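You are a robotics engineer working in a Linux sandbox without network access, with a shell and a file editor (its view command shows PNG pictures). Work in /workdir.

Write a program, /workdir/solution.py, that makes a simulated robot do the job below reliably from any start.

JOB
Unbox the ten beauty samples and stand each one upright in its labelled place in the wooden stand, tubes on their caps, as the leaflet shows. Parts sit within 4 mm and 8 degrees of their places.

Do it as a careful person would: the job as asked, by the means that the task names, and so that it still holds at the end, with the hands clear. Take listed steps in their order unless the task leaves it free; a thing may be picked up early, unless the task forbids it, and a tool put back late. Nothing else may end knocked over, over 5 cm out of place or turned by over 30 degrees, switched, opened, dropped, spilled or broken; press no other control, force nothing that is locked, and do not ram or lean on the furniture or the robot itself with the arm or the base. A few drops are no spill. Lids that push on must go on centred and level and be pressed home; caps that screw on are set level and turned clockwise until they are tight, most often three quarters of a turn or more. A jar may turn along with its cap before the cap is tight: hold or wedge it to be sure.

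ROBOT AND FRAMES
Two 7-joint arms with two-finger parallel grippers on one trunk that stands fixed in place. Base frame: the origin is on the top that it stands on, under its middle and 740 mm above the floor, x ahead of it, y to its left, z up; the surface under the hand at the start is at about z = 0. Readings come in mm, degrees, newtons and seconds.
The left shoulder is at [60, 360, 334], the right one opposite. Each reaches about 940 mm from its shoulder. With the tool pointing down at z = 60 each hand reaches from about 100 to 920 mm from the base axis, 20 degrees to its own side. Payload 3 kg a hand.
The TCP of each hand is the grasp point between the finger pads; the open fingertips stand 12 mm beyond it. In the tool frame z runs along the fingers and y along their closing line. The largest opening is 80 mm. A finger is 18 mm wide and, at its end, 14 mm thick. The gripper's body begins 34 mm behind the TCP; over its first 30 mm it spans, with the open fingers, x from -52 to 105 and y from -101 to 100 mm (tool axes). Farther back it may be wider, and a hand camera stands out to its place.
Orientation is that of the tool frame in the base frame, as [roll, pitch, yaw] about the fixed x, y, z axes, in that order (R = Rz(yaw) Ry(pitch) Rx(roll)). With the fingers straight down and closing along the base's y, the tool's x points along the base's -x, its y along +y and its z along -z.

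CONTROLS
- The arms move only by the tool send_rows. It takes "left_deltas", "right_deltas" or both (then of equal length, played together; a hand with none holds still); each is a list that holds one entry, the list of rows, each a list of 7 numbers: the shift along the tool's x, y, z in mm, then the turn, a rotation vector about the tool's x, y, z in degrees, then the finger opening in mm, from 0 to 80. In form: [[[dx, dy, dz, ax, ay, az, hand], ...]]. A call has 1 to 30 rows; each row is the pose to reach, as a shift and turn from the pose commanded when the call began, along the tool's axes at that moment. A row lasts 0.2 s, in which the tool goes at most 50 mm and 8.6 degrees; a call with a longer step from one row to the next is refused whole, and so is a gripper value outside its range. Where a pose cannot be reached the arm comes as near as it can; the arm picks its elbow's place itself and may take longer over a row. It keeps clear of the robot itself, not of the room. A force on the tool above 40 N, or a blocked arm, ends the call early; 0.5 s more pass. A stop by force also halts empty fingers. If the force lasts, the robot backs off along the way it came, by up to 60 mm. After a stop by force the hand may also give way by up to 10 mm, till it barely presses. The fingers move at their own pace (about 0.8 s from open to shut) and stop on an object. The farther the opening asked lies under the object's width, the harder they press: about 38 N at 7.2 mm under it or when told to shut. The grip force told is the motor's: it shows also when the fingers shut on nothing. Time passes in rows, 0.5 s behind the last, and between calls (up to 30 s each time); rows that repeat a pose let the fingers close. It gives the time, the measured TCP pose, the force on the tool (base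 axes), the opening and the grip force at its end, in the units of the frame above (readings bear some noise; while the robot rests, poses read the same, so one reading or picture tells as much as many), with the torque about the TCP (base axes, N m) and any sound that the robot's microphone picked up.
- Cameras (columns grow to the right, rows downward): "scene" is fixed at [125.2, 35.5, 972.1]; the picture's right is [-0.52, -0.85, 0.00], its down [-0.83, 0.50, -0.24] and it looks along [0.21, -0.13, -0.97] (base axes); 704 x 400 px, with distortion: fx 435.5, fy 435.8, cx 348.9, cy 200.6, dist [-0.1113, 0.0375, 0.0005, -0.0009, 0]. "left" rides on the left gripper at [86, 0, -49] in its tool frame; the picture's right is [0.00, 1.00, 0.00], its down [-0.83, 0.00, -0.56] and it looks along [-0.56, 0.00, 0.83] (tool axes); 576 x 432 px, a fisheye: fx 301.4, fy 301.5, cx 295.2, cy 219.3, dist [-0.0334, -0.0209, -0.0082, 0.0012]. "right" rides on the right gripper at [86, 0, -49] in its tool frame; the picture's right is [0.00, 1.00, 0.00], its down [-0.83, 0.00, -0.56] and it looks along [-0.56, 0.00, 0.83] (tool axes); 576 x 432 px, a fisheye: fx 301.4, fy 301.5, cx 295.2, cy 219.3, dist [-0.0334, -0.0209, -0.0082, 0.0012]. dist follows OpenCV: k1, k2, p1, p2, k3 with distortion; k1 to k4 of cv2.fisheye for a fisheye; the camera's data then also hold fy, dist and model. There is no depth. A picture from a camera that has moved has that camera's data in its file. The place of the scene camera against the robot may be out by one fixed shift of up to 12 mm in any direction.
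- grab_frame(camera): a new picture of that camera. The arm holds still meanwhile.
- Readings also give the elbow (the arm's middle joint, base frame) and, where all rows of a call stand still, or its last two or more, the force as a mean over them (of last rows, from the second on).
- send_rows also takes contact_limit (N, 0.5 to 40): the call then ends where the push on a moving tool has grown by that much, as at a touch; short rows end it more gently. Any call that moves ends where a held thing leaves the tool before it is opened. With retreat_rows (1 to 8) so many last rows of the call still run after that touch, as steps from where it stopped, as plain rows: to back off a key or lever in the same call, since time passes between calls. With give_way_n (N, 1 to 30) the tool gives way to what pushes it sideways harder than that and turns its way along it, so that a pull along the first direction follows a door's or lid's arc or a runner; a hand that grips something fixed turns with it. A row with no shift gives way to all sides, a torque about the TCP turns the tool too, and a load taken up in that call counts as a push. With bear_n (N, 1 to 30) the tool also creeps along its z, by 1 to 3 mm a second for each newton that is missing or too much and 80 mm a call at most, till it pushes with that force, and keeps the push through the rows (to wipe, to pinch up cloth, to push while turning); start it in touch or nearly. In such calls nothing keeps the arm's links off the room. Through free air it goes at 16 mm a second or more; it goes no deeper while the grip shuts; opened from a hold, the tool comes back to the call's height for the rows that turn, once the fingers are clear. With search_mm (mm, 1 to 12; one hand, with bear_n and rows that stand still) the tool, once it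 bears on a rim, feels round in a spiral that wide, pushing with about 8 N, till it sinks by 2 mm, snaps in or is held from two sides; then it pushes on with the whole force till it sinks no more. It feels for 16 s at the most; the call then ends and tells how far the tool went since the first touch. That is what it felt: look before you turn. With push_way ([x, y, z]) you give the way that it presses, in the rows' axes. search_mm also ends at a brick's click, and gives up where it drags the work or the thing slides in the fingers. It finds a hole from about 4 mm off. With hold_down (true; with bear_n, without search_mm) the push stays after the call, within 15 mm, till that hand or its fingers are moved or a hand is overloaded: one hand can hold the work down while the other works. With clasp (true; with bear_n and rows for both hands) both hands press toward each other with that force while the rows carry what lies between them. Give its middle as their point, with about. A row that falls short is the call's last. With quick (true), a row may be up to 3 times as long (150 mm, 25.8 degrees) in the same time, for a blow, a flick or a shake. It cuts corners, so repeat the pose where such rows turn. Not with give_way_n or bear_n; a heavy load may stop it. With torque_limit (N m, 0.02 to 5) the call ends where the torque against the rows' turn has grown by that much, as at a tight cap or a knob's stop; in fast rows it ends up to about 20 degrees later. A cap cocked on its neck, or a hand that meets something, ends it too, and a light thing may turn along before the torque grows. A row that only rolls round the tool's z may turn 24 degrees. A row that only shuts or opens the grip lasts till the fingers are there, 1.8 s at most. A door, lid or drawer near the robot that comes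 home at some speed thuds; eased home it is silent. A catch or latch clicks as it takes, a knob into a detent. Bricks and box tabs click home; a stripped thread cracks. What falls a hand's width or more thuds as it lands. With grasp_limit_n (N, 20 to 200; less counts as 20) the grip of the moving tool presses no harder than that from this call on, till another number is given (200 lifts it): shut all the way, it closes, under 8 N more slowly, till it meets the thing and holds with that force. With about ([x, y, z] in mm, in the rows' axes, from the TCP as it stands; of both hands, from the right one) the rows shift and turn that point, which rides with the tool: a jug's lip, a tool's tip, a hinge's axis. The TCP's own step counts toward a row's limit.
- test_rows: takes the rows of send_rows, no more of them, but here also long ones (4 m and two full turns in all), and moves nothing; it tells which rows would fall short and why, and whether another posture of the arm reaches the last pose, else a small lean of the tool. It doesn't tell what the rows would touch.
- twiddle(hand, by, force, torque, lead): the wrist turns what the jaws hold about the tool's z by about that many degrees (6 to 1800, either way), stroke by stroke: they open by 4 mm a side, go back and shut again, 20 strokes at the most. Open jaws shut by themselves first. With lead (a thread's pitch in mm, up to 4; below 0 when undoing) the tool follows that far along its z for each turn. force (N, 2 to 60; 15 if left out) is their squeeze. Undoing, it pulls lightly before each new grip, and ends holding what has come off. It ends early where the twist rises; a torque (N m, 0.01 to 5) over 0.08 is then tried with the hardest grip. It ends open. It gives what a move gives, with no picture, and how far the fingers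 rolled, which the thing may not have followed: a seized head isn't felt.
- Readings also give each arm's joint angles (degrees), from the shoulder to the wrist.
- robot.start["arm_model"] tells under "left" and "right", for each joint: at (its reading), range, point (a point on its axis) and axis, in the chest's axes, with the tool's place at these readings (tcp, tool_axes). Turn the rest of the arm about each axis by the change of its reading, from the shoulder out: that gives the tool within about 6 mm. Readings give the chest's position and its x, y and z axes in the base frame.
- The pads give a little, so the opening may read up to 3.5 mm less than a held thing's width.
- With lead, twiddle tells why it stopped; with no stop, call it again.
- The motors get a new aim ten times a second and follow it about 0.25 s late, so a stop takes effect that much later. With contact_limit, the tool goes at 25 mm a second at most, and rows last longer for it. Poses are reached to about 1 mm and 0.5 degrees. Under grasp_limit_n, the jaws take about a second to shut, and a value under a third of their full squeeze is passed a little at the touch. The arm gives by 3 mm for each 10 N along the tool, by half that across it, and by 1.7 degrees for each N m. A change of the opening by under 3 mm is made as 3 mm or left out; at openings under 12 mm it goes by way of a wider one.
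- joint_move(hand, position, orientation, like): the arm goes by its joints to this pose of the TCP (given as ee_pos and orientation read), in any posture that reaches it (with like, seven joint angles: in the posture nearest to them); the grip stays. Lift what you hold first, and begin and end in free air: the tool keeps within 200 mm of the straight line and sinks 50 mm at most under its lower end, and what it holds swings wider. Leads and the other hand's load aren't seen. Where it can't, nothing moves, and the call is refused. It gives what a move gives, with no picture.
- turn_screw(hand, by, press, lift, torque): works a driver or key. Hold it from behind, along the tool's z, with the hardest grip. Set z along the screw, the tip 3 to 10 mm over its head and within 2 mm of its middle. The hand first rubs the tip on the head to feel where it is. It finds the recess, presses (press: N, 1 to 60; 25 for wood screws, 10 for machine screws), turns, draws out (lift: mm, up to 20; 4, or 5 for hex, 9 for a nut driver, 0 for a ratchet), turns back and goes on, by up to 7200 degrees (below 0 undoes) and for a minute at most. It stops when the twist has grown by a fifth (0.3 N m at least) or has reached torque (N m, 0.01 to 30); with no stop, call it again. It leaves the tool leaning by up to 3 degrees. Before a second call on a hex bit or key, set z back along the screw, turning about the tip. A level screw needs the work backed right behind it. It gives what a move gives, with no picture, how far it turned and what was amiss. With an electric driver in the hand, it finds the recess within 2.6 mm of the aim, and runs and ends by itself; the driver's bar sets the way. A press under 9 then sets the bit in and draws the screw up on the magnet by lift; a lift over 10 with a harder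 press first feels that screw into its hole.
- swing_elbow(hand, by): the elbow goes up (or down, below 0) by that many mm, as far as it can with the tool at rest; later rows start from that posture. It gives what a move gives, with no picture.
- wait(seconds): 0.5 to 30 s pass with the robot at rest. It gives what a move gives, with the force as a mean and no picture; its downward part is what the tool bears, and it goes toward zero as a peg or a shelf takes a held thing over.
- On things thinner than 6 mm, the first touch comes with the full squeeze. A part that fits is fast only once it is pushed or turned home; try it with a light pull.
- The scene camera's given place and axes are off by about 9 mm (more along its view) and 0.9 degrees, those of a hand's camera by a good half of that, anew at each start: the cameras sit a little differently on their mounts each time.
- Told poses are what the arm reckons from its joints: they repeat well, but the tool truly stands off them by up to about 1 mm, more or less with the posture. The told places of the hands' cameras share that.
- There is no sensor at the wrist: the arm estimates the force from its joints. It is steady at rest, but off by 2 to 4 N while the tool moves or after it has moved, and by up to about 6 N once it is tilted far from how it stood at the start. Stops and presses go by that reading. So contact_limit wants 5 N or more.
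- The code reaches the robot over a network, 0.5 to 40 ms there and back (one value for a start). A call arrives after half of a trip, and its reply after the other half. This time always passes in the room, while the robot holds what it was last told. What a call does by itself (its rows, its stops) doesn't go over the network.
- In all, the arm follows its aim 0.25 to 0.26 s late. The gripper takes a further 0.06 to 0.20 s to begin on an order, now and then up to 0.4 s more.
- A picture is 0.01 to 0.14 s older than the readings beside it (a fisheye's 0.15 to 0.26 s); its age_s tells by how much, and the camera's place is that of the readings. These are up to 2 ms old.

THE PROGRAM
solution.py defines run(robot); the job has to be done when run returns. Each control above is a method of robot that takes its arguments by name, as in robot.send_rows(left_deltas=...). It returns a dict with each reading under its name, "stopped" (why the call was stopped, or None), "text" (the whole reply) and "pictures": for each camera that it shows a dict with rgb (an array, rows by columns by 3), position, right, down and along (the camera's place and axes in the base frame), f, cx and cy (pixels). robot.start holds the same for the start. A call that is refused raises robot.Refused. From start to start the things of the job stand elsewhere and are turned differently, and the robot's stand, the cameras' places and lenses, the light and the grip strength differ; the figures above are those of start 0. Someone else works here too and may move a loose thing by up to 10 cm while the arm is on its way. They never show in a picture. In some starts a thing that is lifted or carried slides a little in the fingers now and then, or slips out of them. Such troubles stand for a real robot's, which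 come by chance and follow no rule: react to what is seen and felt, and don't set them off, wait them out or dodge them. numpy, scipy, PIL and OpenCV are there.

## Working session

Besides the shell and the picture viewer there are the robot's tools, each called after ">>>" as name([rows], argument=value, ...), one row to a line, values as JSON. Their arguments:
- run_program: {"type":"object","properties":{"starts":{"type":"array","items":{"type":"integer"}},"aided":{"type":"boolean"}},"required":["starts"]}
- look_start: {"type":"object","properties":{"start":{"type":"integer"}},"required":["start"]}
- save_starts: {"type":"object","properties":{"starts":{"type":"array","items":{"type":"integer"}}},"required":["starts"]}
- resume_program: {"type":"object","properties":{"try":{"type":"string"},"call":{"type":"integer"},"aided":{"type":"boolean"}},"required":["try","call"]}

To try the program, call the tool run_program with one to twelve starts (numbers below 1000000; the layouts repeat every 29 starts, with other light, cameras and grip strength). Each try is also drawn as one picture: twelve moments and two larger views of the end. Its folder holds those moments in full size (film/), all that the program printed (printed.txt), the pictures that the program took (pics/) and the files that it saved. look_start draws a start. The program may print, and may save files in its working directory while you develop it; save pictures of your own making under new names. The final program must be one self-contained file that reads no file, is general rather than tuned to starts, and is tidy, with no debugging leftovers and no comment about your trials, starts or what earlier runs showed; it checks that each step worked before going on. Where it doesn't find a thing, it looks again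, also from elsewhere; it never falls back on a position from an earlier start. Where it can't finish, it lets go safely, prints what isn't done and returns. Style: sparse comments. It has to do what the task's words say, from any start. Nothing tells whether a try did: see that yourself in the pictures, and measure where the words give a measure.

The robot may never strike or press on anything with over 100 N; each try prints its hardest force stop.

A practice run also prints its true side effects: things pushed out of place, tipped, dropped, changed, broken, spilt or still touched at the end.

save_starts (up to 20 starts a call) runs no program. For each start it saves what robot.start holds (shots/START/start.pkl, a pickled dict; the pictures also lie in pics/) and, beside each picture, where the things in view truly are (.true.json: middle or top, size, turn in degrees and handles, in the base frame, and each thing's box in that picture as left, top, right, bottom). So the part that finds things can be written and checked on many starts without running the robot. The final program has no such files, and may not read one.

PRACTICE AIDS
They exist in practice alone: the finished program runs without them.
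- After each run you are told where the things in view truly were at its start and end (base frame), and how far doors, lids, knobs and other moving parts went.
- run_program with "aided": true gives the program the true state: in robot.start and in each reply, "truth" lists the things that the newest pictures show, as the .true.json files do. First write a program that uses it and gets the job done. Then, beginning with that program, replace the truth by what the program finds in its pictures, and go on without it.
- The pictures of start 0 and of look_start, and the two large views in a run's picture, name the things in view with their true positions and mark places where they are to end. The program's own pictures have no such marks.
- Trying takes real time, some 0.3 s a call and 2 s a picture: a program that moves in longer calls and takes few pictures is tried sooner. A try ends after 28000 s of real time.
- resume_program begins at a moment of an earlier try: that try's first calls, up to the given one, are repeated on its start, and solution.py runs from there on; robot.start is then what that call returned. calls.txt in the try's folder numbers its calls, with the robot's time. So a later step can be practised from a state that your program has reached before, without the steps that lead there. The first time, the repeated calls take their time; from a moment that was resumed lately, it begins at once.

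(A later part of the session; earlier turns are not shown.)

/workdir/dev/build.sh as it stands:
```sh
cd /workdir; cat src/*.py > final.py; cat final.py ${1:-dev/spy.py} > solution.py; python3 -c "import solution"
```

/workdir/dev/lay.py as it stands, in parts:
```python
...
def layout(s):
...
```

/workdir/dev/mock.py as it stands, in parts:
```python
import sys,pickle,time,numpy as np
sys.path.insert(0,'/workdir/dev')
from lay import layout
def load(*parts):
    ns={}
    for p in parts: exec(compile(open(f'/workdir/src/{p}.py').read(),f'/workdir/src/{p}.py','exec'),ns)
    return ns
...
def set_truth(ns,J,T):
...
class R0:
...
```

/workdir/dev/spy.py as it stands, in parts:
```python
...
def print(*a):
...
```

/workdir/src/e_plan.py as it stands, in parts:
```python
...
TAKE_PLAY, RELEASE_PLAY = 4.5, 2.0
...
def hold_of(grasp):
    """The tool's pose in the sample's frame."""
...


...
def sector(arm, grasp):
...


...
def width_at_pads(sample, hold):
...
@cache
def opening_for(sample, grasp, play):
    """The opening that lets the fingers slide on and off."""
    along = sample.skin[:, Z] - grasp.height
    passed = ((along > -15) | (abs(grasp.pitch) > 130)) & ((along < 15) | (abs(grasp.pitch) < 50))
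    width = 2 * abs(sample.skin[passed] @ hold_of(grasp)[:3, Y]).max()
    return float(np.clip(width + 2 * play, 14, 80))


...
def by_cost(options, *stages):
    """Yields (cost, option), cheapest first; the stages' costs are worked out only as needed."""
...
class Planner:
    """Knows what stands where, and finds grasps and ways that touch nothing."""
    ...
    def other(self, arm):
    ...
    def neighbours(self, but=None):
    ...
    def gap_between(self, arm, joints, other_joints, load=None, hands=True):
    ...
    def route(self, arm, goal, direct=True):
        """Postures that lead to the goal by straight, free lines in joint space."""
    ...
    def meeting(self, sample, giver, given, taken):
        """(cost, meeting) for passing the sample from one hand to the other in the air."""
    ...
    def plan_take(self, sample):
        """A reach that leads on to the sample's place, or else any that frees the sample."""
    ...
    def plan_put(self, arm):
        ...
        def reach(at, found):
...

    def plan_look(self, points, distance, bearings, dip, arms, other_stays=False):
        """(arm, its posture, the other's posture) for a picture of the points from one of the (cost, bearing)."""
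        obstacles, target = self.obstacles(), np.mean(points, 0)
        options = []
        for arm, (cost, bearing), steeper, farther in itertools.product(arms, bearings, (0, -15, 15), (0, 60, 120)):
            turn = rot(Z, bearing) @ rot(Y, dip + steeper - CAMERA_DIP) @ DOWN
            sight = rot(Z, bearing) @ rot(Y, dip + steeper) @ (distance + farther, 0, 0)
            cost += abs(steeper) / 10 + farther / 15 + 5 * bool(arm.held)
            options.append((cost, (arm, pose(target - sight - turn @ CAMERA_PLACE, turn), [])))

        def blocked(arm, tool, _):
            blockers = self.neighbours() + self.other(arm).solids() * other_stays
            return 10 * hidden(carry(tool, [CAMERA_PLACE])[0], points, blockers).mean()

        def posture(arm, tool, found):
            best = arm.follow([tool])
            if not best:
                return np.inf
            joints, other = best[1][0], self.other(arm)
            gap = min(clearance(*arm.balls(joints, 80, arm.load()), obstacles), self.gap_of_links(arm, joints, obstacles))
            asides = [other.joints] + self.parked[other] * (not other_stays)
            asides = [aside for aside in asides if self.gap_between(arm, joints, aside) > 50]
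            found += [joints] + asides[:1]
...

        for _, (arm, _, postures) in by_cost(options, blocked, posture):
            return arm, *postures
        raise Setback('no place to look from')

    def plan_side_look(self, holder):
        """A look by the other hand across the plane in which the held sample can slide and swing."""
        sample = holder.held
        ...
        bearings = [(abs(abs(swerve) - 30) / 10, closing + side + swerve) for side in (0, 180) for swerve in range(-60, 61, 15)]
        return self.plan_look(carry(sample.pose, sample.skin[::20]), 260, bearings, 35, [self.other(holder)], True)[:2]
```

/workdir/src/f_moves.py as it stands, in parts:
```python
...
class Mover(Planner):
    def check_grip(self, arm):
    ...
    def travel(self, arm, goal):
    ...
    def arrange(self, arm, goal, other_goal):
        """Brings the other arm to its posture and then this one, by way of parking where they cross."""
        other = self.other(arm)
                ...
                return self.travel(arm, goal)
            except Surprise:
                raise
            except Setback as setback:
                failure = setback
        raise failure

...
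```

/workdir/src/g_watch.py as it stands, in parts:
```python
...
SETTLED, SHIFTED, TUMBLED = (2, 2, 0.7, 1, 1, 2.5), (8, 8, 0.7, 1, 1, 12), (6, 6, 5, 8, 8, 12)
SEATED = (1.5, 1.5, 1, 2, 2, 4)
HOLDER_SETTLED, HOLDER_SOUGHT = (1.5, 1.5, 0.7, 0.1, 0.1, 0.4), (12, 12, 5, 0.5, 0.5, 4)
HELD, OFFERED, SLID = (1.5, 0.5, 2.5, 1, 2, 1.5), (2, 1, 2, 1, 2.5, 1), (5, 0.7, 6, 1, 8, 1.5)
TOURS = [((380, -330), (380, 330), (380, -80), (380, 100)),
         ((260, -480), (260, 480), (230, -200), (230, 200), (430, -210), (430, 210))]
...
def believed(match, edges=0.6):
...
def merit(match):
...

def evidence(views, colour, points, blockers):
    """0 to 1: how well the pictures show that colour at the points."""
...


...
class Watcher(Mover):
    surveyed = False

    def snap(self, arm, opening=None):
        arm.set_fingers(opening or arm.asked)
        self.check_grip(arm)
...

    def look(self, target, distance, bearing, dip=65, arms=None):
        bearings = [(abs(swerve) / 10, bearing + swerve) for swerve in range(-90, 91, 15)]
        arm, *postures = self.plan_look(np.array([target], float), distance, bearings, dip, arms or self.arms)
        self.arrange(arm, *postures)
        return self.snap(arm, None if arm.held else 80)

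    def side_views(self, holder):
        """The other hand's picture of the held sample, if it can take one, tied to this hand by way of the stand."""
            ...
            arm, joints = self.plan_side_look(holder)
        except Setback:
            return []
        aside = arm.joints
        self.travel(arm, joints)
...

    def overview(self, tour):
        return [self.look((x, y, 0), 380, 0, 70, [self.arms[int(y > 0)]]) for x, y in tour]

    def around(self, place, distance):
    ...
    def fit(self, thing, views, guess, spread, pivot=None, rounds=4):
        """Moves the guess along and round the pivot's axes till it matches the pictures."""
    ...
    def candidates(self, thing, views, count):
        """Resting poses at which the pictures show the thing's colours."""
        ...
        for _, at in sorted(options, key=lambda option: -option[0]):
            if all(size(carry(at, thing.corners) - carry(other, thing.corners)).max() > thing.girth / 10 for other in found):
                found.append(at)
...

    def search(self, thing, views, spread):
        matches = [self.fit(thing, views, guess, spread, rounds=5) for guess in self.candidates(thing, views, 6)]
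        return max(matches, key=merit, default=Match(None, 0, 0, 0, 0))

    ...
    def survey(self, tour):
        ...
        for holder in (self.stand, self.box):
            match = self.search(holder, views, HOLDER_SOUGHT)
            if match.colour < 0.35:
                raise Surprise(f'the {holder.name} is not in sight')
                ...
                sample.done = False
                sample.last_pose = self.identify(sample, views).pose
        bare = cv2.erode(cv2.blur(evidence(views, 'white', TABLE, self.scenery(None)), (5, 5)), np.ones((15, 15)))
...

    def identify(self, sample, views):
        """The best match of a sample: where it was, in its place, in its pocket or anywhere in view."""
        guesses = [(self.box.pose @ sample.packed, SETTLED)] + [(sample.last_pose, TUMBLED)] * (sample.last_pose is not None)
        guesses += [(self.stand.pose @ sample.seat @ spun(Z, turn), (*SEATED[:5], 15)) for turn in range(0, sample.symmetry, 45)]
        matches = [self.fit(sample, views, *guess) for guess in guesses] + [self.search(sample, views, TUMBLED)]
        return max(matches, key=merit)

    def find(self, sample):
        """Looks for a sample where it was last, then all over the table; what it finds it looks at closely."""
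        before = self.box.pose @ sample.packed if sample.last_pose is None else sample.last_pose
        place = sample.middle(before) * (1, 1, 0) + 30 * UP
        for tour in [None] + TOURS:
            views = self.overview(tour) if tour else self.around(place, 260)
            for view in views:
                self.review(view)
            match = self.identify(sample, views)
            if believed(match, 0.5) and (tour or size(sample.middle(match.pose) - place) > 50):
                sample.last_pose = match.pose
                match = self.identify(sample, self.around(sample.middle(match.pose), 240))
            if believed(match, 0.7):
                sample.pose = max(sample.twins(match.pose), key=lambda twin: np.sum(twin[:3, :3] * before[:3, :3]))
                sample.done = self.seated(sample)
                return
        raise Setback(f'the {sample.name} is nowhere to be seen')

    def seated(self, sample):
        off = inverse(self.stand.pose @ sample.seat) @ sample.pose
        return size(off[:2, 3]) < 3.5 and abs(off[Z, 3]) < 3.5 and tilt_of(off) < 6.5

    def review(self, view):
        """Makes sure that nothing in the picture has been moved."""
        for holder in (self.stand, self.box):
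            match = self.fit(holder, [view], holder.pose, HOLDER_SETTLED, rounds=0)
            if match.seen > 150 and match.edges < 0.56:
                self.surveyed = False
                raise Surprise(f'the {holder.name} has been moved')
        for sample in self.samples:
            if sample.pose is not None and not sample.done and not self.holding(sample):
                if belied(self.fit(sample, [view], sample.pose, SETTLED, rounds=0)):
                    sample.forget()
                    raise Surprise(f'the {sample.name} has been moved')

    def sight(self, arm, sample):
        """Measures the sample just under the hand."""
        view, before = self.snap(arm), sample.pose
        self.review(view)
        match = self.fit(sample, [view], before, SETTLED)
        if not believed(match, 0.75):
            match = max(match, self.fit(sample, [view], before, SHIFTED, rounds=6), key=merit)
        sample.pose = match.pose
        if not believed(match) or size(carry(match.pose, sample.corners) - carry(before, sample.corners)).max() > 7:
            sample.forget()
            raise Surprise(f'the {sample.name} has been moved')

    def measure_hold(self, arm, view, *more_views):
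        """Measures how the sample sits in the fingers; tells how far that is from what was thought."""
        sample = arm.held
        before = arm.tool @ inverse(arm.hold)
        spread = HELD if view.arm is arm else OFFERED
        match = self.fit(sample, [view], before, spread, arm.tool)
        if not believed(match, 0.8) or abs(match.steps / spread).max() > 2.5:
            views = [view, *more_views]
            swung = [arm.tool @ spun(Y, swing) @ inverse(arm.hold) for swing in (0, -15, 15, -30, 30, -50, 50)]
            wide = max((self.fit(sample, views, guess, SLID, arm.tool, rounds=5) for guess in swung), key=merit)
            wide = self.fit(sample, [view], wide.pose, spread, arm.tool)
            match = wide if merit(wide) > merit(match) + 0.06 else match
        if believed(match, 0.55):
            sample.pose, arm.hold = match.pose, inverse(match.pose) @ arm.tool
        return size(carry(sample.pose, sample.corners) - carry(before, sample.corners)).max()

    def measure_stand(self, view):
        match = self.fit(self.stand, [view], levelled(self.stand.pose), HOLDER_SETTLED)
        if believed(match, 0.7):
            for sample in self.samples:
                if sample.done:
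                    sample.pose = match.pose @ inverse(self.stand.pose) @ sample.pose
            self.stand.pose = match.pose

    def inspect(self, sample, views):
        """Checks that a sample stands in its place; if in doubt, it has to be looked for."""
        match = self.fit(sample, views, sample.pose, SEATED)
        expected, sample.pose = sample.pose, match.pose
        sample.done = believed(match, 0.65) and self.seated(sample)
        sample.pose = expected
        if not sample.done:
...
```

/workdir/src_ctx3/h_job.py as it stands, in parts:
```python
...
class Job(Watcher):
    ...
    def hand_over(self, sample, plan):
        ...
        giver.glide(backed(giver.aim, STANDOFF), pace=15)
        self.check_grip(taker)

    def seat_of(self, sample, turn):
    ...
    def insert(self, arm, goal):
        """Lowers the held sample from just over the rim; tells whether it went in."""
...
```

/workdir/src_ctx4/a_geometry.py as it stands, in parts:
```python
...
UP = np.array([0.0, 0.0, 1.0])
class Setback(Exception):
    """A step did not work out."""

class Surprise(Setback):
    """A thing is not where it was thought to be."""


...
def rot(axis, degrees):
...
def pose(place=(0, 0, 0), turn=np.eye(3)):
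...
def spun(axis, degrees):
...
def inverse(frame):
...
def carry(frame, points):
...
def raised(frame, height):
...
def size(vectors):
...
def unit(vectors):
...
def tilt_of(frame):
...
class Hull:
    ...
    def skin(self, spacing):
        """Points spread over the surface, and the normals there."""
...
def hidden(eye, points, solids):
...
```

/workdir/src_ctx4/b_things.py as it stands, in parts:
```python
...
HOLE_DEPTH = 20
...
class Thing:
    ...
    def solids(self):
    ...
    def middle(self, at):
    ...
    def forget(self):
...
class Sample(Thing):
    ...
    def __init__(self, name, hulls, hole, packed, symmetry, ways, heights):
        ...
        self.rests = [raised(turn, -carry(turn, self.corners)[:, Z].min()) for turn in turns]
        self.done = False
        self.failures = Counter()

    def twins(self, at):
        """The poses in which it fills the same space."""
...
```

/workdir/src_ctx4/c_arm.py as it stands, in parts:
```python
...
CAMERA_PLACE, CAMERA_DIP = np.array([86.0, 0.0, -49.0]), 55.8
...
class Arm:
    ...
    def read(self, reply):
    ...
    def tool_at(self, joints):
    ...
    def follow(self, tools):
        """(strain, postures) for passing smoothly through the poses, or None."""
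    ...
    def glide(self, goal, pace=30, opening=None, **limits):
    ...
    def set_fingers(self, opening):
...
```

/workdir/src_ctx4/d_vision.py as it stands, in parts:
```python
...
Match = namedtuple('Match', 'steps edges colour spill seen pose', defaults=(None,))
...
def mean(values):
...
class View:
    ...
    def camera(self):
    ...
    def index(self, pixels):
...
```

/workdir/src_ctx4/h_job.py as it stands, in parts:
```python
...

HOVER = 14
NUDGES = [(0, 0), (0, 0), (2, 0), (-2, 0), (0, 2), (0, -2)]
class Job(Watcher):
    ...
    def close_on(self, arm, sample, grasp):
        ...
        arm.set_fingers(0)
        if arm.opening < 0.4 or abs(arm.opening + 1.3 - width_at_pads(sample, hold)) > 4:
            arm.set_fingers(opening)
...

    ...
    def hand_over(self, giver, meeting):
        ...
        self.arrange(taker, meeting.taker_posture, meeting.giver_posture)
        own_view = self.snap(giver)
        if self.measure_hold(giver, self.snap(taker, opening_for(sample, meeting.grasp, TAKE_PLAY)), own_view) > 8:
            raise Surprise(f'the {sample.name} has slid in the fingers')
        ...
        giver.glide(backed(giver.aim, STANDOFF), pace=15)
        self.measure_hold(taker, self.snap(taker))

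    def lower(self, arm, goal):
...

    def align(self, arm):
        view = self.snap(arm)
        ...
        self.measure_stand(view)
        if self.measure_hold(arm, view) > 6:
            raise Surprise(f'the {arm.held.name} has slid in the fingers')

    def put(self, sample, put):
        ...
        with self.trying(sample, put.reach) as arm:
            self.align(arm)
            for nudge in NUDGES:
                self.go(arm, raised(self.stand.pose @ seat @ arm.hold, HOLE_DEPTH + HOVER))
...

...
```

```bash
cd /workdir; cat > dev/ed.py <<'E'
def sub(f,a,b):
    f='/workdir/src/'+f+'.py'; s=open(f).read(); assert s.count(a)==1,(f,a,s.count(a)); open(f,'w').write(s.replace(a,b))
def cut(f,a,b,new):
    f='/workdir/src/'+f+'.py'; s=open(f).read(); assert s.count(a)==1,(f,a,s.count(a)); i=s.index(a); j=s.index(b,i+1) if b else len(s); open(f,'w').write(s[:i]+new+s[j:])
E
cat > /tmp/e.py <<'E'
import sys; sys.path.insert(0,'/workdir/dev')
from ed import *
sub('g_watch','''def evidence(''','''def edge_on(view, sample):
    """Whether a sachet shows too little of itself to be measured."""
    return sample.thin and abs(unit(sample.middle(sample.pose) - view.camera[:3, 3]) @ sample.pose[:3, X]) < 0.25


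def apart(thing, first, second):
    return size(carry(first, thing.corners) - carry(second, thing.corners)).max()


def evidence(''')
sub('g_watch',"if all(size(carry(at, thing.corners) - carry(other, thing.corners)).max() > thing.girth / 10 for other in found):","if all(apart(thing, at, other) > thing.girth / 10 for other in found):")
sub('g_watch','''        self.arrange(arm, *postures)
        return self.snap(arm, None if arm.held else 80)''','''        self.arrange(arm, *postures)
        return self.snap(arm, 80)''')
sub('g_watch',"arm.set_fingers(opening or arm.asked)","arm.set_fingers(arm.asked if arm.held or opening is None else opening)")
cut('g_watch','    def identify(','    def review(','''    def identify(self, sample, views):
        """Matches of a sample, best first: where it was, in its place, in its pocket or else anywhere in view."""
        guesses = [(self.box.pose @ sample.packed, SETTLED)] + [(sample.last_pose, TUMBLED)] * (sample.last_pose is not None)
        guesses += [(self.stand.pose @ sample.seat @ spun(Z, turn), (*SEATED[:5], 15)) for turn in range(0, sample.symmetry, 45)]
        matches = [self.fit(sample, views, *guess) for guess in guesses]
        if not believed(max(matches, key=merit), 0.8):
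            matches += self.search(sample, views, TUMBLED)
        return sorted(matches, key=merit, reverse=True)

    def clues(self, sample, place):
        """Yields places at which to look closely for a sample: the given one, then any that wider looks suggest."""
        yield place
        for tour in TOURS:
            views = self.overview(tour)
            for view in views:
                self.review(view)
            tried = []
            for match in self.identify(sample, views):
                place = sample.middle(match.pose)
                if believed(match, 0.45) and len(tried) < 3 and all(size(place - other) > 40 for other in tried):
                    tried.append(place)
                    sample.last_pose = match.pose
                    yield place

    def find(self, sample):
        before = self.box.pose @ sample.packed if sample.last_pose is None else sample.last_pose
        for place in self.clues(sample, np.minimum(sample.middle(before), (np.inf, np.inf, 70))):
            for _ in range(2):
                views = self.around(place, 250)
                for view in views:
                    self.review(view)
                match = self.identify(sample, views)[0]
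                if size(sample.middle(match.pose) - place) < 50 and believed(match, 0.7):
                    sample.pose = max(sample.twins(match.pose), key=lambda twin: np.sum(twin[:3, :3] * before[:3, :3]))
                    sample.done = self.seated(sample)
                    return
                if size(sample.middle(match.pose) - place) < 50 or not believed(match, 0.5):
                    break
                place, sample.last_pose = sample.middle(match.pose), match.pose
        raise Setback(f'the {sample.name} is nowhere to be seen')

    def seated(self, sample):
        off = inverse(self.stand.pose @ sample.seat) @ sample.pose
        at_rim = carry(off, [HOLE_DEPTH * UP])[0] - HOLE_DEPTH * UP
        return size(at_rim[:2]) < 4 and abs(at_rim[Z]) < 4 and tilt_of(off) < 8

''')
sub('g_watch','''        matches = [self.fit(thing, views, guess, spread, rounds=5) for guess in self.candidates(thing, views, 6)]
        return max(matches, key=merit, default=Match(None, 0, 0, 0, 0))''','''        return [self.fit(thing, views, guess, spread, rounds=5) for guess in self.candidates(thing, views, 6)]''')
sub('g_watch','''            match = self.search(holder, views, HOLDER_SOUGHT)
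            if match.colour < 0.35:''','''            match = max(self.search(holder, views, HOLDER_SOUGHT), key=merit, default=None)
            if match is None or match.colour < 0.35:''')
sub('g_watch',"self.identify(sample, views).pose","self.identify(sample, views)[0].pose")
cut('g_watch','    def sight(','    def measure_stand(','''    def sight(self, arm, sample):
        """Measures the sample just under the hand."""
        view, before = self.snap(arm), sample.pose
        self.review(view)
        if edge_on(view, sample):
            return
        match = self.fit(sample, [view], before, SETTLED)
        if not believed(match, 0.75):
            match = max(match, self.fit(sample, [view], before, SHIFTED, rounds=6), key=merit)
        sample.pose = match.pose
        if not believed(match) or apart(sample, match.pose, before) > 7:
            sample.forget()
            raise Surprise(f'the {sample.name} has been moved')

    def measure_hold(self, arm, view, closely=False):
        """Measures how the sample sits in the fingers, in doubt from two sides; tells how far it has slid."""
        sample, own = arm.held, view.arm is arm
        before, spread = sample.pose, HELD if own else OFFERED
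        if edge_on(view, sample) and not closely:
            return 0
        match = self.fit(sample, [view], before, spread, arm.tool)
        doubt = closely or not believed(match, 0.75) or abs(match.steps / spread).max() > 2.5
        if doubt and (more := self.side_views(arm) if own else [self.snap(arm)]):
            guesses = [arm.tool @ pose(slide * UP, rot(Y, swing)) @ inverse(arm.hold)
                       for slide in (0, 10) for swing in (0, -15, 15, -30, 30, -50, 50, -75, 75)]
            matches = [self.fit(sample, [view] + more, guess, SLID, arm.tool) for guess in guesses]
            gripped = [each for each in matches if fits_fingers(sample, inverse(each.pose) @ arm.tool, arm.opening)]
            best = max(gripped or matches, key=lambda each: merit(each) - min(apart(sample, each.pose, before) / 200, 0.05))
            match = self.fit(sample, [view] + more * own, best.pose, spread, arm.tool)
        elif edge_on(view, sample):
            return 0
        if believed(match, 0.55):
            sample.pose, arm.hold = match.pose, inverse(match.pose) @ arm.tool
        return apart(sample, sample.pose, before)

''')
sub('g_watch','''        match = self.fit(sample, views, sample.pose, SEATED)
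        expected, sample.pose = sample.pose, match.pose
        sample.done = believed(match, 0.65) and self.seated(sample)
''','''        match = self.fit(sample, views, sample.pose, SEATED)
        expected, sample.pose = sample.pose, match.pose
        sample.done = believed(match, 0.65) and self.seated(sample) and not all(edge_on(view, sample) for view in views)
''')
sub('e_plan','''@cache
def opening_for''','''def fits_fingers(sample, hold, opening):
    width = width_at_pads(sample, hold)
    return opening > 0.4 and width > 0 and abs(opening + 1.3 - width) < 4.5


@cache
def opening_for''')
sub('h_job',"if arm.opening < 0.4 or abs(arm.opening + 1.3 - width_at_pads(sample, hold)) > 4:","if not fits_fingers(sample, hold, arm.opening):")
sub('h_job','''        own_view = self.snap(giver)
        if self.measure_hold(giver, self.snap(taker, opening_for(sample, meeting.grasp, TAKE_PLAY)), own_view) > 8:''','''        if self.measure_hold(giver, self.snap(taker, opening_for(sample, meeting.grasp, TAKE_PLAY))) > 8:''')
sub('h_job','''        self.measure_hold(taker, self.snap(taker))
''','''        self.check_grip(taker)
''')
sub('h_job','HOVER = 14','HOVER = 26')
sub('h_job','''    def align(self, arm):''','''    def align(self, arm, closely=False):''')
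sub('h_job','''        if self.measure_hold(arm, view) > 6:''','''        if self.measure_hold(arm, view, closely) > 7:''')
sub('h_job','''                self.align(arm)
                goal =''','''                self.align(arm, sample.thin or sample.failures['entry'] > 0)
                sample.failures['entry'] += 1
                goal =''')
sub('g_watch','''    surveyed = False

''','''    surveyed = False

''')
E
python3 /tmp/e.py; cat > dev/mock2.py <<'E'
from mock import *
ns=load('a_geometry','b_things','c_arm','e_plan'); globals().update({k:v for k,v in ns.items() if k[0]!='_'})
for n in eval(sys.argv[1]):
    J=Planner(R0(n)); set_truth(ns,J,layout(n)); out=[]
    for s in J.samples[:2]:
        r=J.plan_take(s); a=r.arm; a.held,a.hold=s,hold_of(r.grasp); a.asked=0; p=J.plan_put(a); o=J.other(a); o.asked=80
        tool=raised(p.at@a.hold,46); a.joints=a.follow([a.tool_at(p.reach.top),tool])[1][1]; a.tool=tool; s.pose=tool@inverse(a.hold); o.joints=p.reach.other_posture; o.tool=o.tool_at(o.joints)
        t=time.time()
        try:
            w,q=J.plan_side_look(a); T=w.tool_at(q); eye=carry(T,[CAMERA_PLACE])[0]; d=s.middle(s.pose)-eye
            rt=J.route(w,q)
            out.append(f'{a.name[0]} d{size(d):.0f} face{abs(unit(d)@s.pose[:3,0]):.2f} hid{hidden(eye,carry(s.pose,s.skin),a.solids()+J.neighbours()).mean():.2f} gap{J.gap_between(w,q,a.joints):.0f} rt{len(rt)} {time.time()-t:.1f}s')
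        except Setback as e: out.append(f'{a.name[0]} {e}')
        a.held=None; s.pose=J.stand.pose@s.seat
    print(n,J.stand.pose[:2,3],' | '.join(out),flush=True)
E
dev/py dev/mock2.py "range(29)"
```

```text
0 [ 356. -270.] r d259 face0.49 hid0.00 gap61 rt1 0.2s | r d259 face0.46 hid0.00 gap58 rt2 0.3s
1 [ 306. -220.] l d259 face0.46 hid0.00 gap63 rt1 0.2s | l d322 face0.55 hid0.03 gap59 rt1 0.2s
2 [ 356. -220.] r d258 face0.46 hid0.00 gap61 rt2 0.3s | r d259 face0.46 hid0.00 gap58 rt2 0.3s
3 [ 356. -270.] r d259 face0.49 hid0.00 gap61 rt1 0.2s | r d319 face0.39 hid0.01 gap66 rt2 0.5s
4 [ 356. -170.] r d258 face0.46 hid0.00 gap61 rt2 0.3s | r d259 face0.49 hid0.00 gap56 rt1 0.2s
5 [ 306. -220.] l d259 face0.46 hid0.00 gap63 rt2 0.2s | l d322 face0.38 hid0.01 gap68 rt1 0.3s
6 [ 306. -220.] r d258 face0.46 hid0.00 gap61 rt2 0.5s | l d322 face0.55 hid0.03 gap59 rt1 0.2s
7 [ 356. -220.] r d258 face0.46 hid0.00 gap61 rt2 0.3s | r d259 face0.46 hid0.00 gap58 rt2 0.3s
8 [ 356. -220.] r d258 face0.46 hid0.00 gap61 rt2 0.3s | r d259 face0.46 hid0.00 gap58 rt2 0.3s
9 [ 356. -220.] r d258 face0.46 hid0.00 gap61 rt2 0.3s | r d259 face0.46 hid0.00 gap58 rt2 0.3s
10 [ 356. -220.] r d258 face0.46 hid0.00 gap61 rt2 0.4s | r d259 face0.46 hid0.00 gap58 rt2 0.3s
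11 [ 356. -220.] r d258 face0.46 hid0.00 gap61 rt2 0.3s | r d259 face0.46 hid0.00 gap58 rt2 0.4s
12 [ 356. -220.] r d258 face0.46 hid0.00 gap61 rt2 0.3s | r d259 face0.46 hid0.00 gap58 rt2 0.2s
13 [ 306. -220.] r d258 face0.46 hid0.00 gap61 rt2 0.5s | l d322 face0.55 hid0.03 gap59 rt1 0.2s
14 [ 306. -170.] r d258 face0.46 hid0.00 gap61 rt2 1.5s | r d259 face0.46 hid0.00 gap58 rt2 0.3s
15 [ 306. -320.] l d259 face0.46 hid0.00 gap63 rt1 0.2s | l d322 face0.55 hid0.03 gap59 rt1 0.2s
16 [ 356. -220.] r d258 face0.46 hid0.00 gap61 rt2 0.5s | r d259 face0.46 hid0.00 gap58 rt2 0.3s
17 [ 306. -220.] r d258 face0.46 hid0.00 gap63 rt2 0.5s | l d322 face0.55 hid0.03 gap59 rt1 0.2s
18 [ 356. -120.] r d258 face0.46 hid0.00 gap61 rt1 0.3s | r d259 face0.46 hid0.00 gap58 rt2 0.4s
19 [ 306. -270.] l d318 face0.39 hid0.01 gap71 rt1 0.4s | l d322 face0.38 hid0.01 gap68 rt1 0.3s
20 [ 356. -170.] r d258 face0.46 hid0.00 gap61 rt2 0.2s | l d322 face0.45 hid0.00 gap80 rt1 0.4s
21 [ 356. -220.] r d258 face0.46 hid0.00 gap61 rt2 0.3s | r d259 face0.46 hid0.00 gap58 rt2 0.4s
22 [ 306. -270.] l d259 face0.46 hid0.00 gap63 rt1 0.2s | l d322 face0.55 hid0.03 gap59 rt1 0.2s
23 [ 356. -220.] r d258 face0.46 hid0.00 gap61 rt2 0.3s | r d259 face0.46 hid0.00 gap58 rt2 0.3s
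24 [ 356. -120.] r d258 face0.46 hid0.00 gap61 rt1 0.3s | r d259 face0.46 hid0.00 gap58 rt2 0.2s
25 [ 306. -320.] l d259 face0.46 hid0.00 gap63 rt1 0.2s | l d322 face0.55 hid0.03 gap59 rt1 0.2s
26 [ 306. -120.] r d258 face0.46 hid0.00 gap61 rt2 0.4s | r d259 face0.46 hid0.00 gap58 rt2 0.3s
27 [ 306. -170.] r no free way for the left arm | r d259 face0.46 hid0.00 gap58 rt2 0.3s
28 [ 306. -120.] r d258 face0.46 hid0.00 gap61 rt2 0.3s | r d259 face0.46 hid0.00 gap58 rt2 0.2s
```

```bash
cd /workdir; cat > /tmp/e.py <<'E'
import sys; sys.path.insert(0,'/workdir/dev')
from ed import *
sub('e_plan','''    def plan_look(self, points, distance, bearings, dip, arms, other_stays=False):
        """(arm, its posture, the other's posture) for a picture of the points from one of the (cost, bearing)."""''','''    def lookouts(self, points, distance, bearings, dip, arms, other_stays=False):
        """Yields the best few (arm, its posture, the other's) for seeing the points from one of the (cost, bearing)."""''')
sub('e_plan','''        for _, (arm, _, postures) in by_cost(options, blocked, posture):
            return arm, *postures
        raise Setback('no place to look from')

    def plan_side_look(self, holder):
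        """A look by the other hand across the plane in which the held sample can slide and swing."""''','''        for _, (arm, _, postures) in itertools.islice(by_cost(options, blocked, posture), 5):
            yield arm, *postures

    def side_lookouts(self, holder):
        """Lookouts of the other hand across the plane in which the held sample can slide and swing."""''')
sub('e_plan',"return self.plan_look(carry(sample.pose, sample.skin[::20]), 260, bearings, 35, [self.other(holder)], True)[:2]","return self.lookouts(carry(sample.pose, sample.skin[::20]), 260, bearings, 35, [self.other(holder)], True)")
sub('a_geometry','''class Surprise(Setback):
    """A thing is not where it was thought to be."""
''','''class Surprise(Exception):
    """A thing is not where it was thought to be."""
''')
cut('g_watch',"        arm, *postures = self.plan_look","    def overview",'''        for arm, *postures in self.lookouts(np.array([target], float), distance, bearings, dip, arms or self.arms):
            with suppress(Setback):
                self.arrange(arm, *postures)
                return self.snap(arm, 80)
        raise Setback('no place to look from')

    def side_views(self, holder):
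        """The other hand's picture of the held sample, if it can take one, tied to this hand by way of the stand."""
        views, aside = [], self.other(holder).joints
        for arm, joints, _ in self.side_lookouts(holder):
            with suppress(Setback):
                self.travel(arm, joints)
                views.append(self.snap(arm, 80))
                break
        self.travel(self.other(holder), aside)
        self.check_grip(holder)
        for view in views:
            match = self.fit(self.stand, [view], self.stand.pose, (2, 2, 2, 0.2, 0.2, 0.3))
            if match.seen > 150 and believed(match, 0.7):
                view.tool = self.stand.pose @ inverse(match.pose) @ view.tool
        return views

''')
sub('f_moves','''            except Surprise:
                raise
''','')
sub('h_job','''        except Surprise:
            raise
        except Setback:
            sample.failures[sector(reach''','''        except Setback:
            sample.failures[sector(reach''')
sub('h_job','''            except Surprise:
                raise
            except Setback:
                missing''','''            except Setback:
                missing''')
sub('h_job','''        except Setback as setback:
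            print(setback)''','''        except (Setback, Surprise) as trouble:
            print(trouble)''')
sub('h_job','''        except Setback:
            sample.failures[sector(taker, meeting.grasp)] += 1
            taker.glide(start, pace=15)''','''        except Setback:
            sample.failures[sector(taker, meeting.grasp)] += 1
            taker.glide(start, pace=15)''')
sub('h_job','''                self.align(arm, sample.thin or sample.failures['entry'] > 0)
                sample.failures['entry'] += 1
''','''                self.align(arm, sample.thin or sample.tried)
                sample.tried = True
''')
sub('b_things',"self.done = False\n","self.done = self.tried = False\n")
E
python3 /tmp/e.py; grep -n "Setback\|Surprise" src/*.py | grep except; sh dev/build.sh
```

```text
src/f_moves.py:44:            except Setback as setback:
src/h_job.py:16:        except Setback:
src/h_job.py:40:            except Setback:
src/h_job.py:55:        except Setback:
src/h_job.py:127:            except Setback:
src/h_job.py:146:        except (Setback, Surprise) as trouble:
```

>>> run_program(starts=[31,49,56], aided=true)

```text
start 31: the program ran to its end; ended at 618 s after 410 calls; force stops 0; side effects: none; picture: runs/015_start31/film.png
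truly, at the start (base frame, mm): large taming cream sachet middle [446.0, 210.0, 54.0], turned -90.0 degrees; small taming cream sachet middle [446.0, 30.0, 44.0], turned -90.0 degrees; dry shampoo can middle [444.0, 117.0, 57.0], turned -90.0 degrees; mint mask tube middle [295.0, 215.0, 33.0], turned -90.0 degrees; mini hand cream tube middle [294.0, 37.0, 32.0], turned -90.0 degrees; square polish bottle middle [384.0, 25.0, 38.0], turned -90.0 degrees; scent vial middle [386.0, 225.0, 36.0], turned -90.0 degrees; square lipstick middle [384.0, 90.0, 39.0], turned -90.0 degrees; lip balm pot middle [384.0, 160.0, 23.0], turned -90.0 degrees; serum carton middle [293.0, 125.0, 34.0], turned -90.0 degrees; sample stand leaflet middle [612.0, -66.0, 133.0], turned -90.0 degrees; sample stand middle [356.0, -220.0, 23.0], turned -90.0 degrees; open july box middle [356.0, 125.0, 17.0], turned -90.0 degrees
truly, at the end (base frame, mm): large taming cream sachet middle [400.0, -121.0, 76.0], turned -90.0 degrees; small taming cream sachet middle [400.0, -208.0, 66.0], turned -90.0 degrees; dry shampoo can middle [402.0, -277.0, 79.0], turned -90.0 degrees; mint mask tube middle [402.0, -338.0, 74.0], turned -90.0 degrees; mini hand cream tube middle [325.0, -97.0, 51.0], turned -90.0 degrees; square polish bottle middle [326.0, -149.0, 42.0], turned -91.0 degrees; scent vial middle [325.0, -195.0, 40.0], turned -89.0 degrees; square lipstick middle [326.0, -238.0, 43.0], turned -90.0 degrees; lip balm pot middle [326.0, -286.0, 27.0], turned -89.0 degrees; serum carton middle [326.0, -341.0, 46.0], turned -90.0 degrees
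[82] the large sachet has slid in the fingers
[410] All ten samples stand in their places.
[410] real 434 cpu 98 pics 92 t 618.0 refused 0

start 49: the program ran to its end; ended at 660 s after 419 calls; force stops 0; side effects: none; picture: runs/015_start49/film.png
truly, at the start (base frame, mm): large taming cream sachet middle [461.0, 239.0, 54.0], turned -102.0 degrees; small taming cream sachet middle [424.0, 63.0, 44.0], turned -102.0 degrees; dry shampoo can middle [440.0, 148.0, 57.0], turned -102.0 degrees; mint mask tube middle [315.0, 275.0, 33.0], turned -102.0 degrees; mini hand cream tube middle [277.0, 101.0, 32.0], turned -102.0 degrees; square polish bottle middle [326.0, 13.0, 34.0], turned -113.0 degrees; scent vial middle [390.0, 326.0, 32.0], turned -142.0 degrees; square lipstick middle [376.0, 134.0, 39.0], turned -102.0 degrees; lip balm pot middle [390.0, 203.0, 23.0], turned -102.0 degrees; serum carton middle [295.0, 187.0, 34.0], turned -102.0 degrees; sample stand leaflet middle [630.0, 26.0, 133.0], turned -90.0 degrees; sample stand middle [356.0, -170.0, 23.0], turned -90.0 degrees; open july box middle [356.0, 174.0, 17.0], turned -102.0 degrees
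truly, at the end (base frame, mm): large taming cream sachet middle [400.0, -71.0, 76.0], turned -90.0 degrees; small taming cream sachet middle [401.0, -157.0, 66.0], turned -90.0 degrees; dry shampoo can middle [402.0, -228.0, 79.0], turned -90.0 degrees; mint mask tube middle [402.0, -288.0, 74.0], turned -90.0 degrees; mini hand cream tube middle [325.0, -47.0, 51.0], turned -89.0 degrees; square polish bottle middle [326.0, -98.0, 42.0], turned -90.0 degrees; scent vial middle [326.0, -146.0, 40.0], turned -144.0 degrees; square lipstick middle [326.0, -188.0, 43.0], turned -90.0 degrees; lip balm pot middle [326.0, -237.0, 27.0], turned -87.0 degrees; serum carton middle [327.0, -293.0, 46.0], turned -90.0 degrees
[124] the small sachet has slid in the fingers
[419] All ten samples stand in their places.
[419] real 463 cpu 117 pics 95 t 660.0 refused 0

start 56: the program ran to its end; ended at 628 s after 407 calls; force stops 0; side effects: none; picture: runs/015_start56/film.png
truly, at the start (base frame, mm): large taming cream sachet middle [396.0, 260.0, 54.0], turned -90.0 degrees; small taming cream sachet middle [396.0, 80.0, 44.0], turned -90.0 degrees; dry shampoo can middle [394.0, 167.0, 57.0], turned -90.0 degrees; mint mask tube middle [245.0, 265.0, 33.0], turned -90.0 degrees; mini hand cream tube middle [244.0, 87.0, 32.0], turned -90.0 degrees; square polish bottle middle [334.0, 75.0, 38.0], turned -90.0 degrees; scent vial middle [351.0, 361.0, 8.0], turned 1.0 degrees; square lipstick middle [334.0, 140.0, 39.0], turned -90.0 degrees; lip balm pot middle [334.0, 210.0, 23.0], turned -90.0 degrees; serum carton middle [243.0, 175.0, 34.0], turned -90.0 degrees; sample stand leaflet middle [568.0, 40.0, 133.0], turned -87.0 degrees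; sample stand middle [306.0, -170.0, 23.0], turned -90.0 degrees
truly, at the end (base frame, mm): large taming cream sachet middle [350.0, -71.0, 76.0], turned -90.0 degrees; small taming cream sachet middle [351.0, -157.0, 66.0], turned -90.0 degrees; dry shampoo can middle [352.0, -229.0, 79.0], turned -92.0 degrees; mint mask tube middle [352.0, -289.0, 74.0], turned -90.0 degrees; mini hand cream tube middle [276.0, -47.0, 51.0], turned -90.0 degrees; square polish bottle middle [276.0, -99.0, 42.0], turned -91.0 degrees; scent vial middle [275.0, -146.0, 40.0], turned -121.0 degrees; square lipstick middle [276.0, -189.0, 43.0], turned -90.0 degrees; lip balm pot middle [276.0, -237.0, 27.0], turned 148.0 degrees; serum carton middle [276.0, -292.0, 46.0], turned -90.0 degrees
[404] All ten samples stand in their places.
[404] real 443 cpu 105 pics 88 t 628.2 refused 3
```

```bash
cd /workdir; cat > dev/fits.sh <<'E'
# usage: fits.sh run from to [grep]
awk -v a=$2 -v b=$3 '($1+0>=a && $1+0<=b) {on=1} ($1+0>b) {on=0} on' runs/$1/trace.txt | grep -E "${4:-fit |CONTACT|!!!|==|REF}" | sed -e 's/swing<travel<//; s/the commanded pose.*//; s/  */ /g; s/\[ /[/g; s/ \]/]/g; s/\(\.[0-9][0-9]\)[0-9]*/\1/g; s/set_fingers/sf/; s/measure_/m_/g; s/identify/id/; s/\(n[0-9]*\) \[[^]]*\]/\1/; s/ at\[[^]]*\]//; s/q\[[^]]*\]//; s/ sachet//; s/stopped in row//' | cut -c1-140
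E
sh dev/fits.sh 015_start31 58 135 | awk '/m_hold.* v2/ {n++; if (n%19>2 && n%19!=0) next} {print}'; echo; sh dev/fits.sh 015_start49 60 145 | awk '/m_hold.* v2/ {n++; if (n%19>2 && n%19!=0) next} {print}'
```

```text
 == plan_put right -> r[90. 0. 88. -0. 0.] drop 0 0.0s
 fit m_stand<align<put stand v1 e0.99 c0.90 s0.00 n465 err[-0.9 0.2 -0.4] tilt0/0
 fit m_stand<align<put stand v1 e0.95 c0.94 s0.00 n424 err[-0.9 -0.3 0.1] tilt0/0
 fit m_hold<align<put large v1 e0.78 c0.65 s0.11 n283 err[-0.1 -0.4 0.8] tilt2/2
 fit side_views<m_hold<align stand v1 e0.98 c0.87 s0.01 n637 err[-0.7 0.7 -0.6] tilt0/0
 fit m_hold<align<put large v2 e0.82 c0.83 s0.21 n510 err[-0. -1.3 0.5] tilt2/2
 fit m_hold<align<put large v2 e0.82 c0.83 s0.21 n509 err[-0. -1.4 0.5] tilt2/2
 fit m_hold<align<put large v2 e0.82 c0.83 s0.21 n509 err[-0. -1.4 0.5] tilt2/2
73 t113.9 send r lower<put p[405.8 -121.4 123.7]  F[-0.3, -0.1, 1.7] op3.8  10 (right hand): CONTACT; 
 == lower right -> 9.20 1.2s
 fit m_stand<align<put stand v1 e0.93 c0.90 s0.01 n417 err[-0.7 -0.5 0.5] tilt0/0
 fit m_hold<align<put large v1 e0.72 c0.60 s0.10 n274 err[0.4 -1.4 5.] tilt4/4
 fit side_views<m_hold<align stand v1 e0.97 c0.87 s0.01 n641 err[-0.9 0.3 -0.3] tilt0/0
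 fit m_hold<align<put large v2 e0.77 c0.83 s0.20 n510 err[0.1 -0.8 1.1] tilt3/4
 fit m_hold<align<put large v2 e0.77 c0.84 s0.20 n510 err[0.1 -0.8 1.] tilt3/4
 fit m_hold<align<put large v2 e0.77 c0.83 s0.20 n510 err[0.1 -0.8 1.] tilt3/4
!!! the large has slid in the fingers
 == plan_put right -> r[89.9 -0.1 96.8 -0. -1.5] drop 0 0.0s
 fit m_stand<align<put stand v1 e0.99 c0.90 s0.00 n469 err[-0.7 0.1 -0.6] tilt0/0
 fit m_stand<align<put stand v1 e0.95 c0.90 s0.03 n416 err[-0.6 -0.3 0.2] tilt0/0
 fit m_hold<align<put large v1 e0.76 c0.61 s0.11 n280 err[0.7 -0.7 2.5] tilt3/3
 fit side_views<m_hold<align stand v1 e0.97 c0.84 s0.01 n641 err[-0.3 0.5 -0.4] tilt0/0
 fit m_hold<align<put large v2 e0.79 c0.84 s0.18 n512 err[0.6 -0.7 0.] tilt3/3
 fit m_hold<align<put large v2 e0.79 c0.84 s0.18 n512 err[0.6 -0.7 0.] tilt3/3
 fit m_hold<align<put large v2 e0.79 c0.84 s0.18 n511 err[0.6 -0.7 0.] tilt3/3
 == lower right -> 0.77 1.3s
 fit m_stand<put stand v1 e0.90 c0.88 s0.01 n417 err[-0.8 -0.4 0.5] tilt0/0
 fit inspect<put large v1 e0.77 c0.78 s0.15 n196 err[0.7 -1.6 1.2] tilt2/0
 fit id<find large v2 e0.76 c0.00 s0.19 n19 err[50.7 328.1 -21.] tilt0/0
 fit id<find large v2 e0.96 c0.92 s0.20 n311 err[-0.2 -0.8 1.5] tilt1/0
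 fit id<find large v2 e0.97 c0.92 s0.20 n311 err[-0.2 -0.8 1.3] tilt1/0
 fit id<find large v2 e0.97 c0.92 s0.20 n311 err[-0.2 -0.8 1.3] tilt1/0
 fit id<find large v2 e0.32 c0.69 s0.37 n384 err[3.4 -2.9 0.5] tilt4/0
 fit id<find large v2 e0.97 c0.92 s0.20 n310 err[-0.2 -0.8 1.3] tilt1/0
 == plan_take small -> r[90 0 70 0 0] 0.0s
 == plan_put right -> r[90. 0. 70. -0. 0.] drop 0 0.0s
 fit m_stand<align<put stand v1 e0.99 c0.89 s0.00 n647 err[-0.5 0.2 0.2] tilt0/0
 fit review<align<put hand cream v1 e0.65 c0.65 s0.03 n78 err[0.4 -0.3 1.5] tilt99/99
 fit m_stand<align<put stand v1 e0.97 c0.88 s0.01 n569 err[-0.3 0.2 1.2] tilt0/0
 fit m_hold<align<put small v1 e0.81 c0.76 s0.11 n287 err[0.2 -0.4 1.5] tilt2/2
 fit side_views<m_hold<align stand v1 e0.96 c0.87 s0.03 n515 err[-0. 0.8 -0.4] tilt0/0
 fit m_hold<align<put small v2 e0.80 c0.88 s0.19 n487 err[0.2 0.2 1.1] tilt2/2
 fit m_hold<align<put small v2 e0.80 c0.88 s0.18 n478 err[0.2 0. 1.] tilt2/2
 fit m_hold<align<put small v2 e0.80 c0.87 s0.19 n474 err[0.2 0.1 1.] tilt2/2
 == lower right -> 0.75 1.8s

 fit review<find box v1 e0.66 c0.74 s0.03 n186 err[-1.7 0.1 1.] tilt0/0
 fit id<find scent vial v2 e0.24 c0.00 s0.00 n210 err[6.4 -59.1 5.1] tilt0/0
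 fit id<find scent vial v2 e0.86 c0.52 s0.18 n287 err[-0.7 0.2 -0.1] tilt0/0
 fit id<find scent vial v2 e0.69 c0.36 s0.44 n36 err[-65.1 -471.9 8.6] tilt0/0
 == plan_take large -> r[90 0 88 0 0] 0.0s
 == plan_put right -> r[90. 0. 88. -0. 0.] drop 0 0.0s
 fit m_stand<align<put stand v1 e0.99 c0.88 s0.00 n443 err[-0.8 -0.4 -0.3] tilt0/0
 fit m_stand<align<put stand v1 e0.96 c0.91 s0.04 n397 err[-1.3 -1.1 0.2] tilt0/0
 fit m_hold<align<put large v1 e0.79 c0.58 s0.09 n240 err[-0.8 0.1 0.8] tilt2/2
 fit side_views<m_hold<align stand v1 e0.97 c0.79 s0.01 n643 err[0.6 -0. 0.4] tilt0/0
 fit m_hold<align<put large v2 e0.81 c0.75 s0.14 n466 err[-0.7 -1.1 0.1] tilt2/2
 fit m_hold<align<put large v2 e0.81 c0.75 s0.14 n466 err[-0.7 -1.1 0.1] tilt2/2
 fit m_hold<align<put large v2 e0.81 c0.75 s0.14 n466 err[-0.7 -1.1 0.1] tilt2/2
89 t157.6 send r lower<put p[404.4 -71.6 116.1]  F[-0.8, -0.4, 1.4] op5.3  12 (right hand): CONTACT; 
 == lower right -> 1.08 1.4s
 fit m_stand<put stand v1 e0.96 c0.88 s0.00 n398 err[-1.1 -0.9 0.5] tilt0/0
 fit inspect<put large v1 e0.75 c0.57 s0.16 n248 err[-1.2 -0.1 1.] tilt3/0
 fit id<find large v2 e0.51 c0.00 s0.10 n35 err[58.9 310.4 -20.7] tilt0/0
 fit id<find large v2 e0.95 c0.89 s0.23 n308 err[-1.1 -0.4 0.7] tilt0/0
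 fit id<find large v2 e0.95 c0.89 s0.22 n308 err[-1. -0.4 0.6] tilt0/0
 fit id<find large v2 e0.95 c0.88 s0.23 n308 err[-1. -0.4 0.6] tilt0/0
 fit id<find large v2 e0.31 c0.66 s0.44 n381 err[2.1 -3. 0.6] tilt5/0
 fit id<find large v2 e0.95 c0.89 s0.21 n309 err[-1. -0.4 0.6] tilt0/0
 == plan_take small -> l[270 10 70 0 0] 0.1s
 == plan_put left -> l[270. 10. 70. -0. 0.] drop 0 0.0s
 fit m_stand<align<put stand v1 e0.99 c0.87 s0.01 n727 err[-0.6 -0.1 -0.1] tilt0/0
 fit m_stand<align<put stand v1 e0.94 c0.87 s0.02 n572 err[-0.5 -0.3 0.6] tilt0/0
 fit m_hold<align<put small v1 e0.70 c0.47 s0.07 n246 err[-0.2 -1.1 7.7] tilt3/3
 fit side_views<m_hold<align stand v1 e0.92 c0.79 s0.01 n696 err[0.2 0. -0.2] tilt0/0
 fit m_hold<align<put small v2 e0.74 c0.73 s0.13 n400 err[-0.4 -0.9 0.6] tilt3/3
 fit m_hold<align<put small v2 e0.74 c0.72 s0.13 n401 err[-0.3 -1. 0.6] tilt3/3
 fit m_hold<align<put small v2 e0.74 c0.73 s0.13 n400 err[-0.4 -0.9 0.6] tilt3/3
!!! the small has slid in the fingers
 == plan_put left -> l[270. 7.9 78.7 -0.2 1.4] drop 0 0.0s
 fit m_stand<align<put stand v1 e0.98 c0.85 s0.01 n770 err[-0.6 -0.5 -0.3] tilt0/0
 fit m_stand<align<put stand v1 e0.95 c0.83 s0.02 n592 err[-0.7 -0.1 0.4] tilt0/0
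 fit m_hold<align<put small v1 e0.71 c0.48 s0.06 n244 err[-0.3 -1.2 3.5] tilt3/2
 fit side_views<m_hold<align stand v1 e0.95 c0.83 s0.02 n711 err[0.3 -1.1 0.1] tilt0/0
 fit m_hold<align<put small v2 e0.74 c0.75 s0.11 n437 err[0.5 -0.7 1.3] tilt3/3
 fit m_hold<align<put small v2 e0.75 c0.77 s0.11 n441 err[0.6 -1. 1.4] tilt3/3
 fit m_hold<align<put small v2 e0.75 c0.77 s0.11 n439 err[0.6 -0.9 1.4] tilt3/3
 == lower left -> 1.37 1.2s
 fit m_stand<put stand v1 e0.96 c0.82 s0.02 n673 err[-0.5 -0.3 0.4] tilt0/0
 fit inspect<put small v1 e0.72 c0.55 s0.19 n355 err[-0.7 -1.6 1.3] tilt1/0
```

View /workdir/runs/015_start56/film.png

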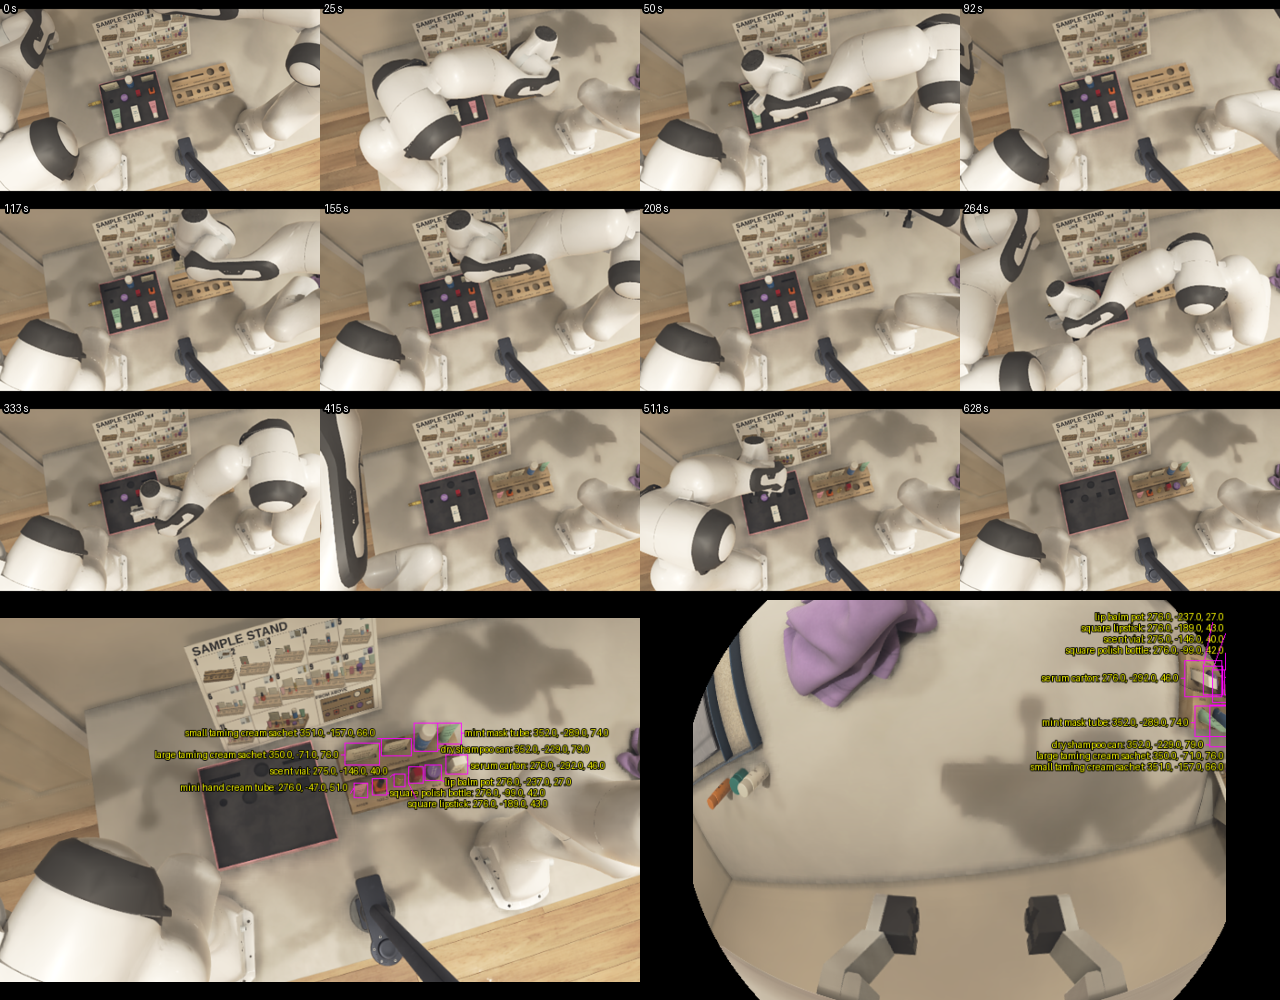

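```bash
cd /workdir; cp -r src src_015
```

```text
(no output)
```

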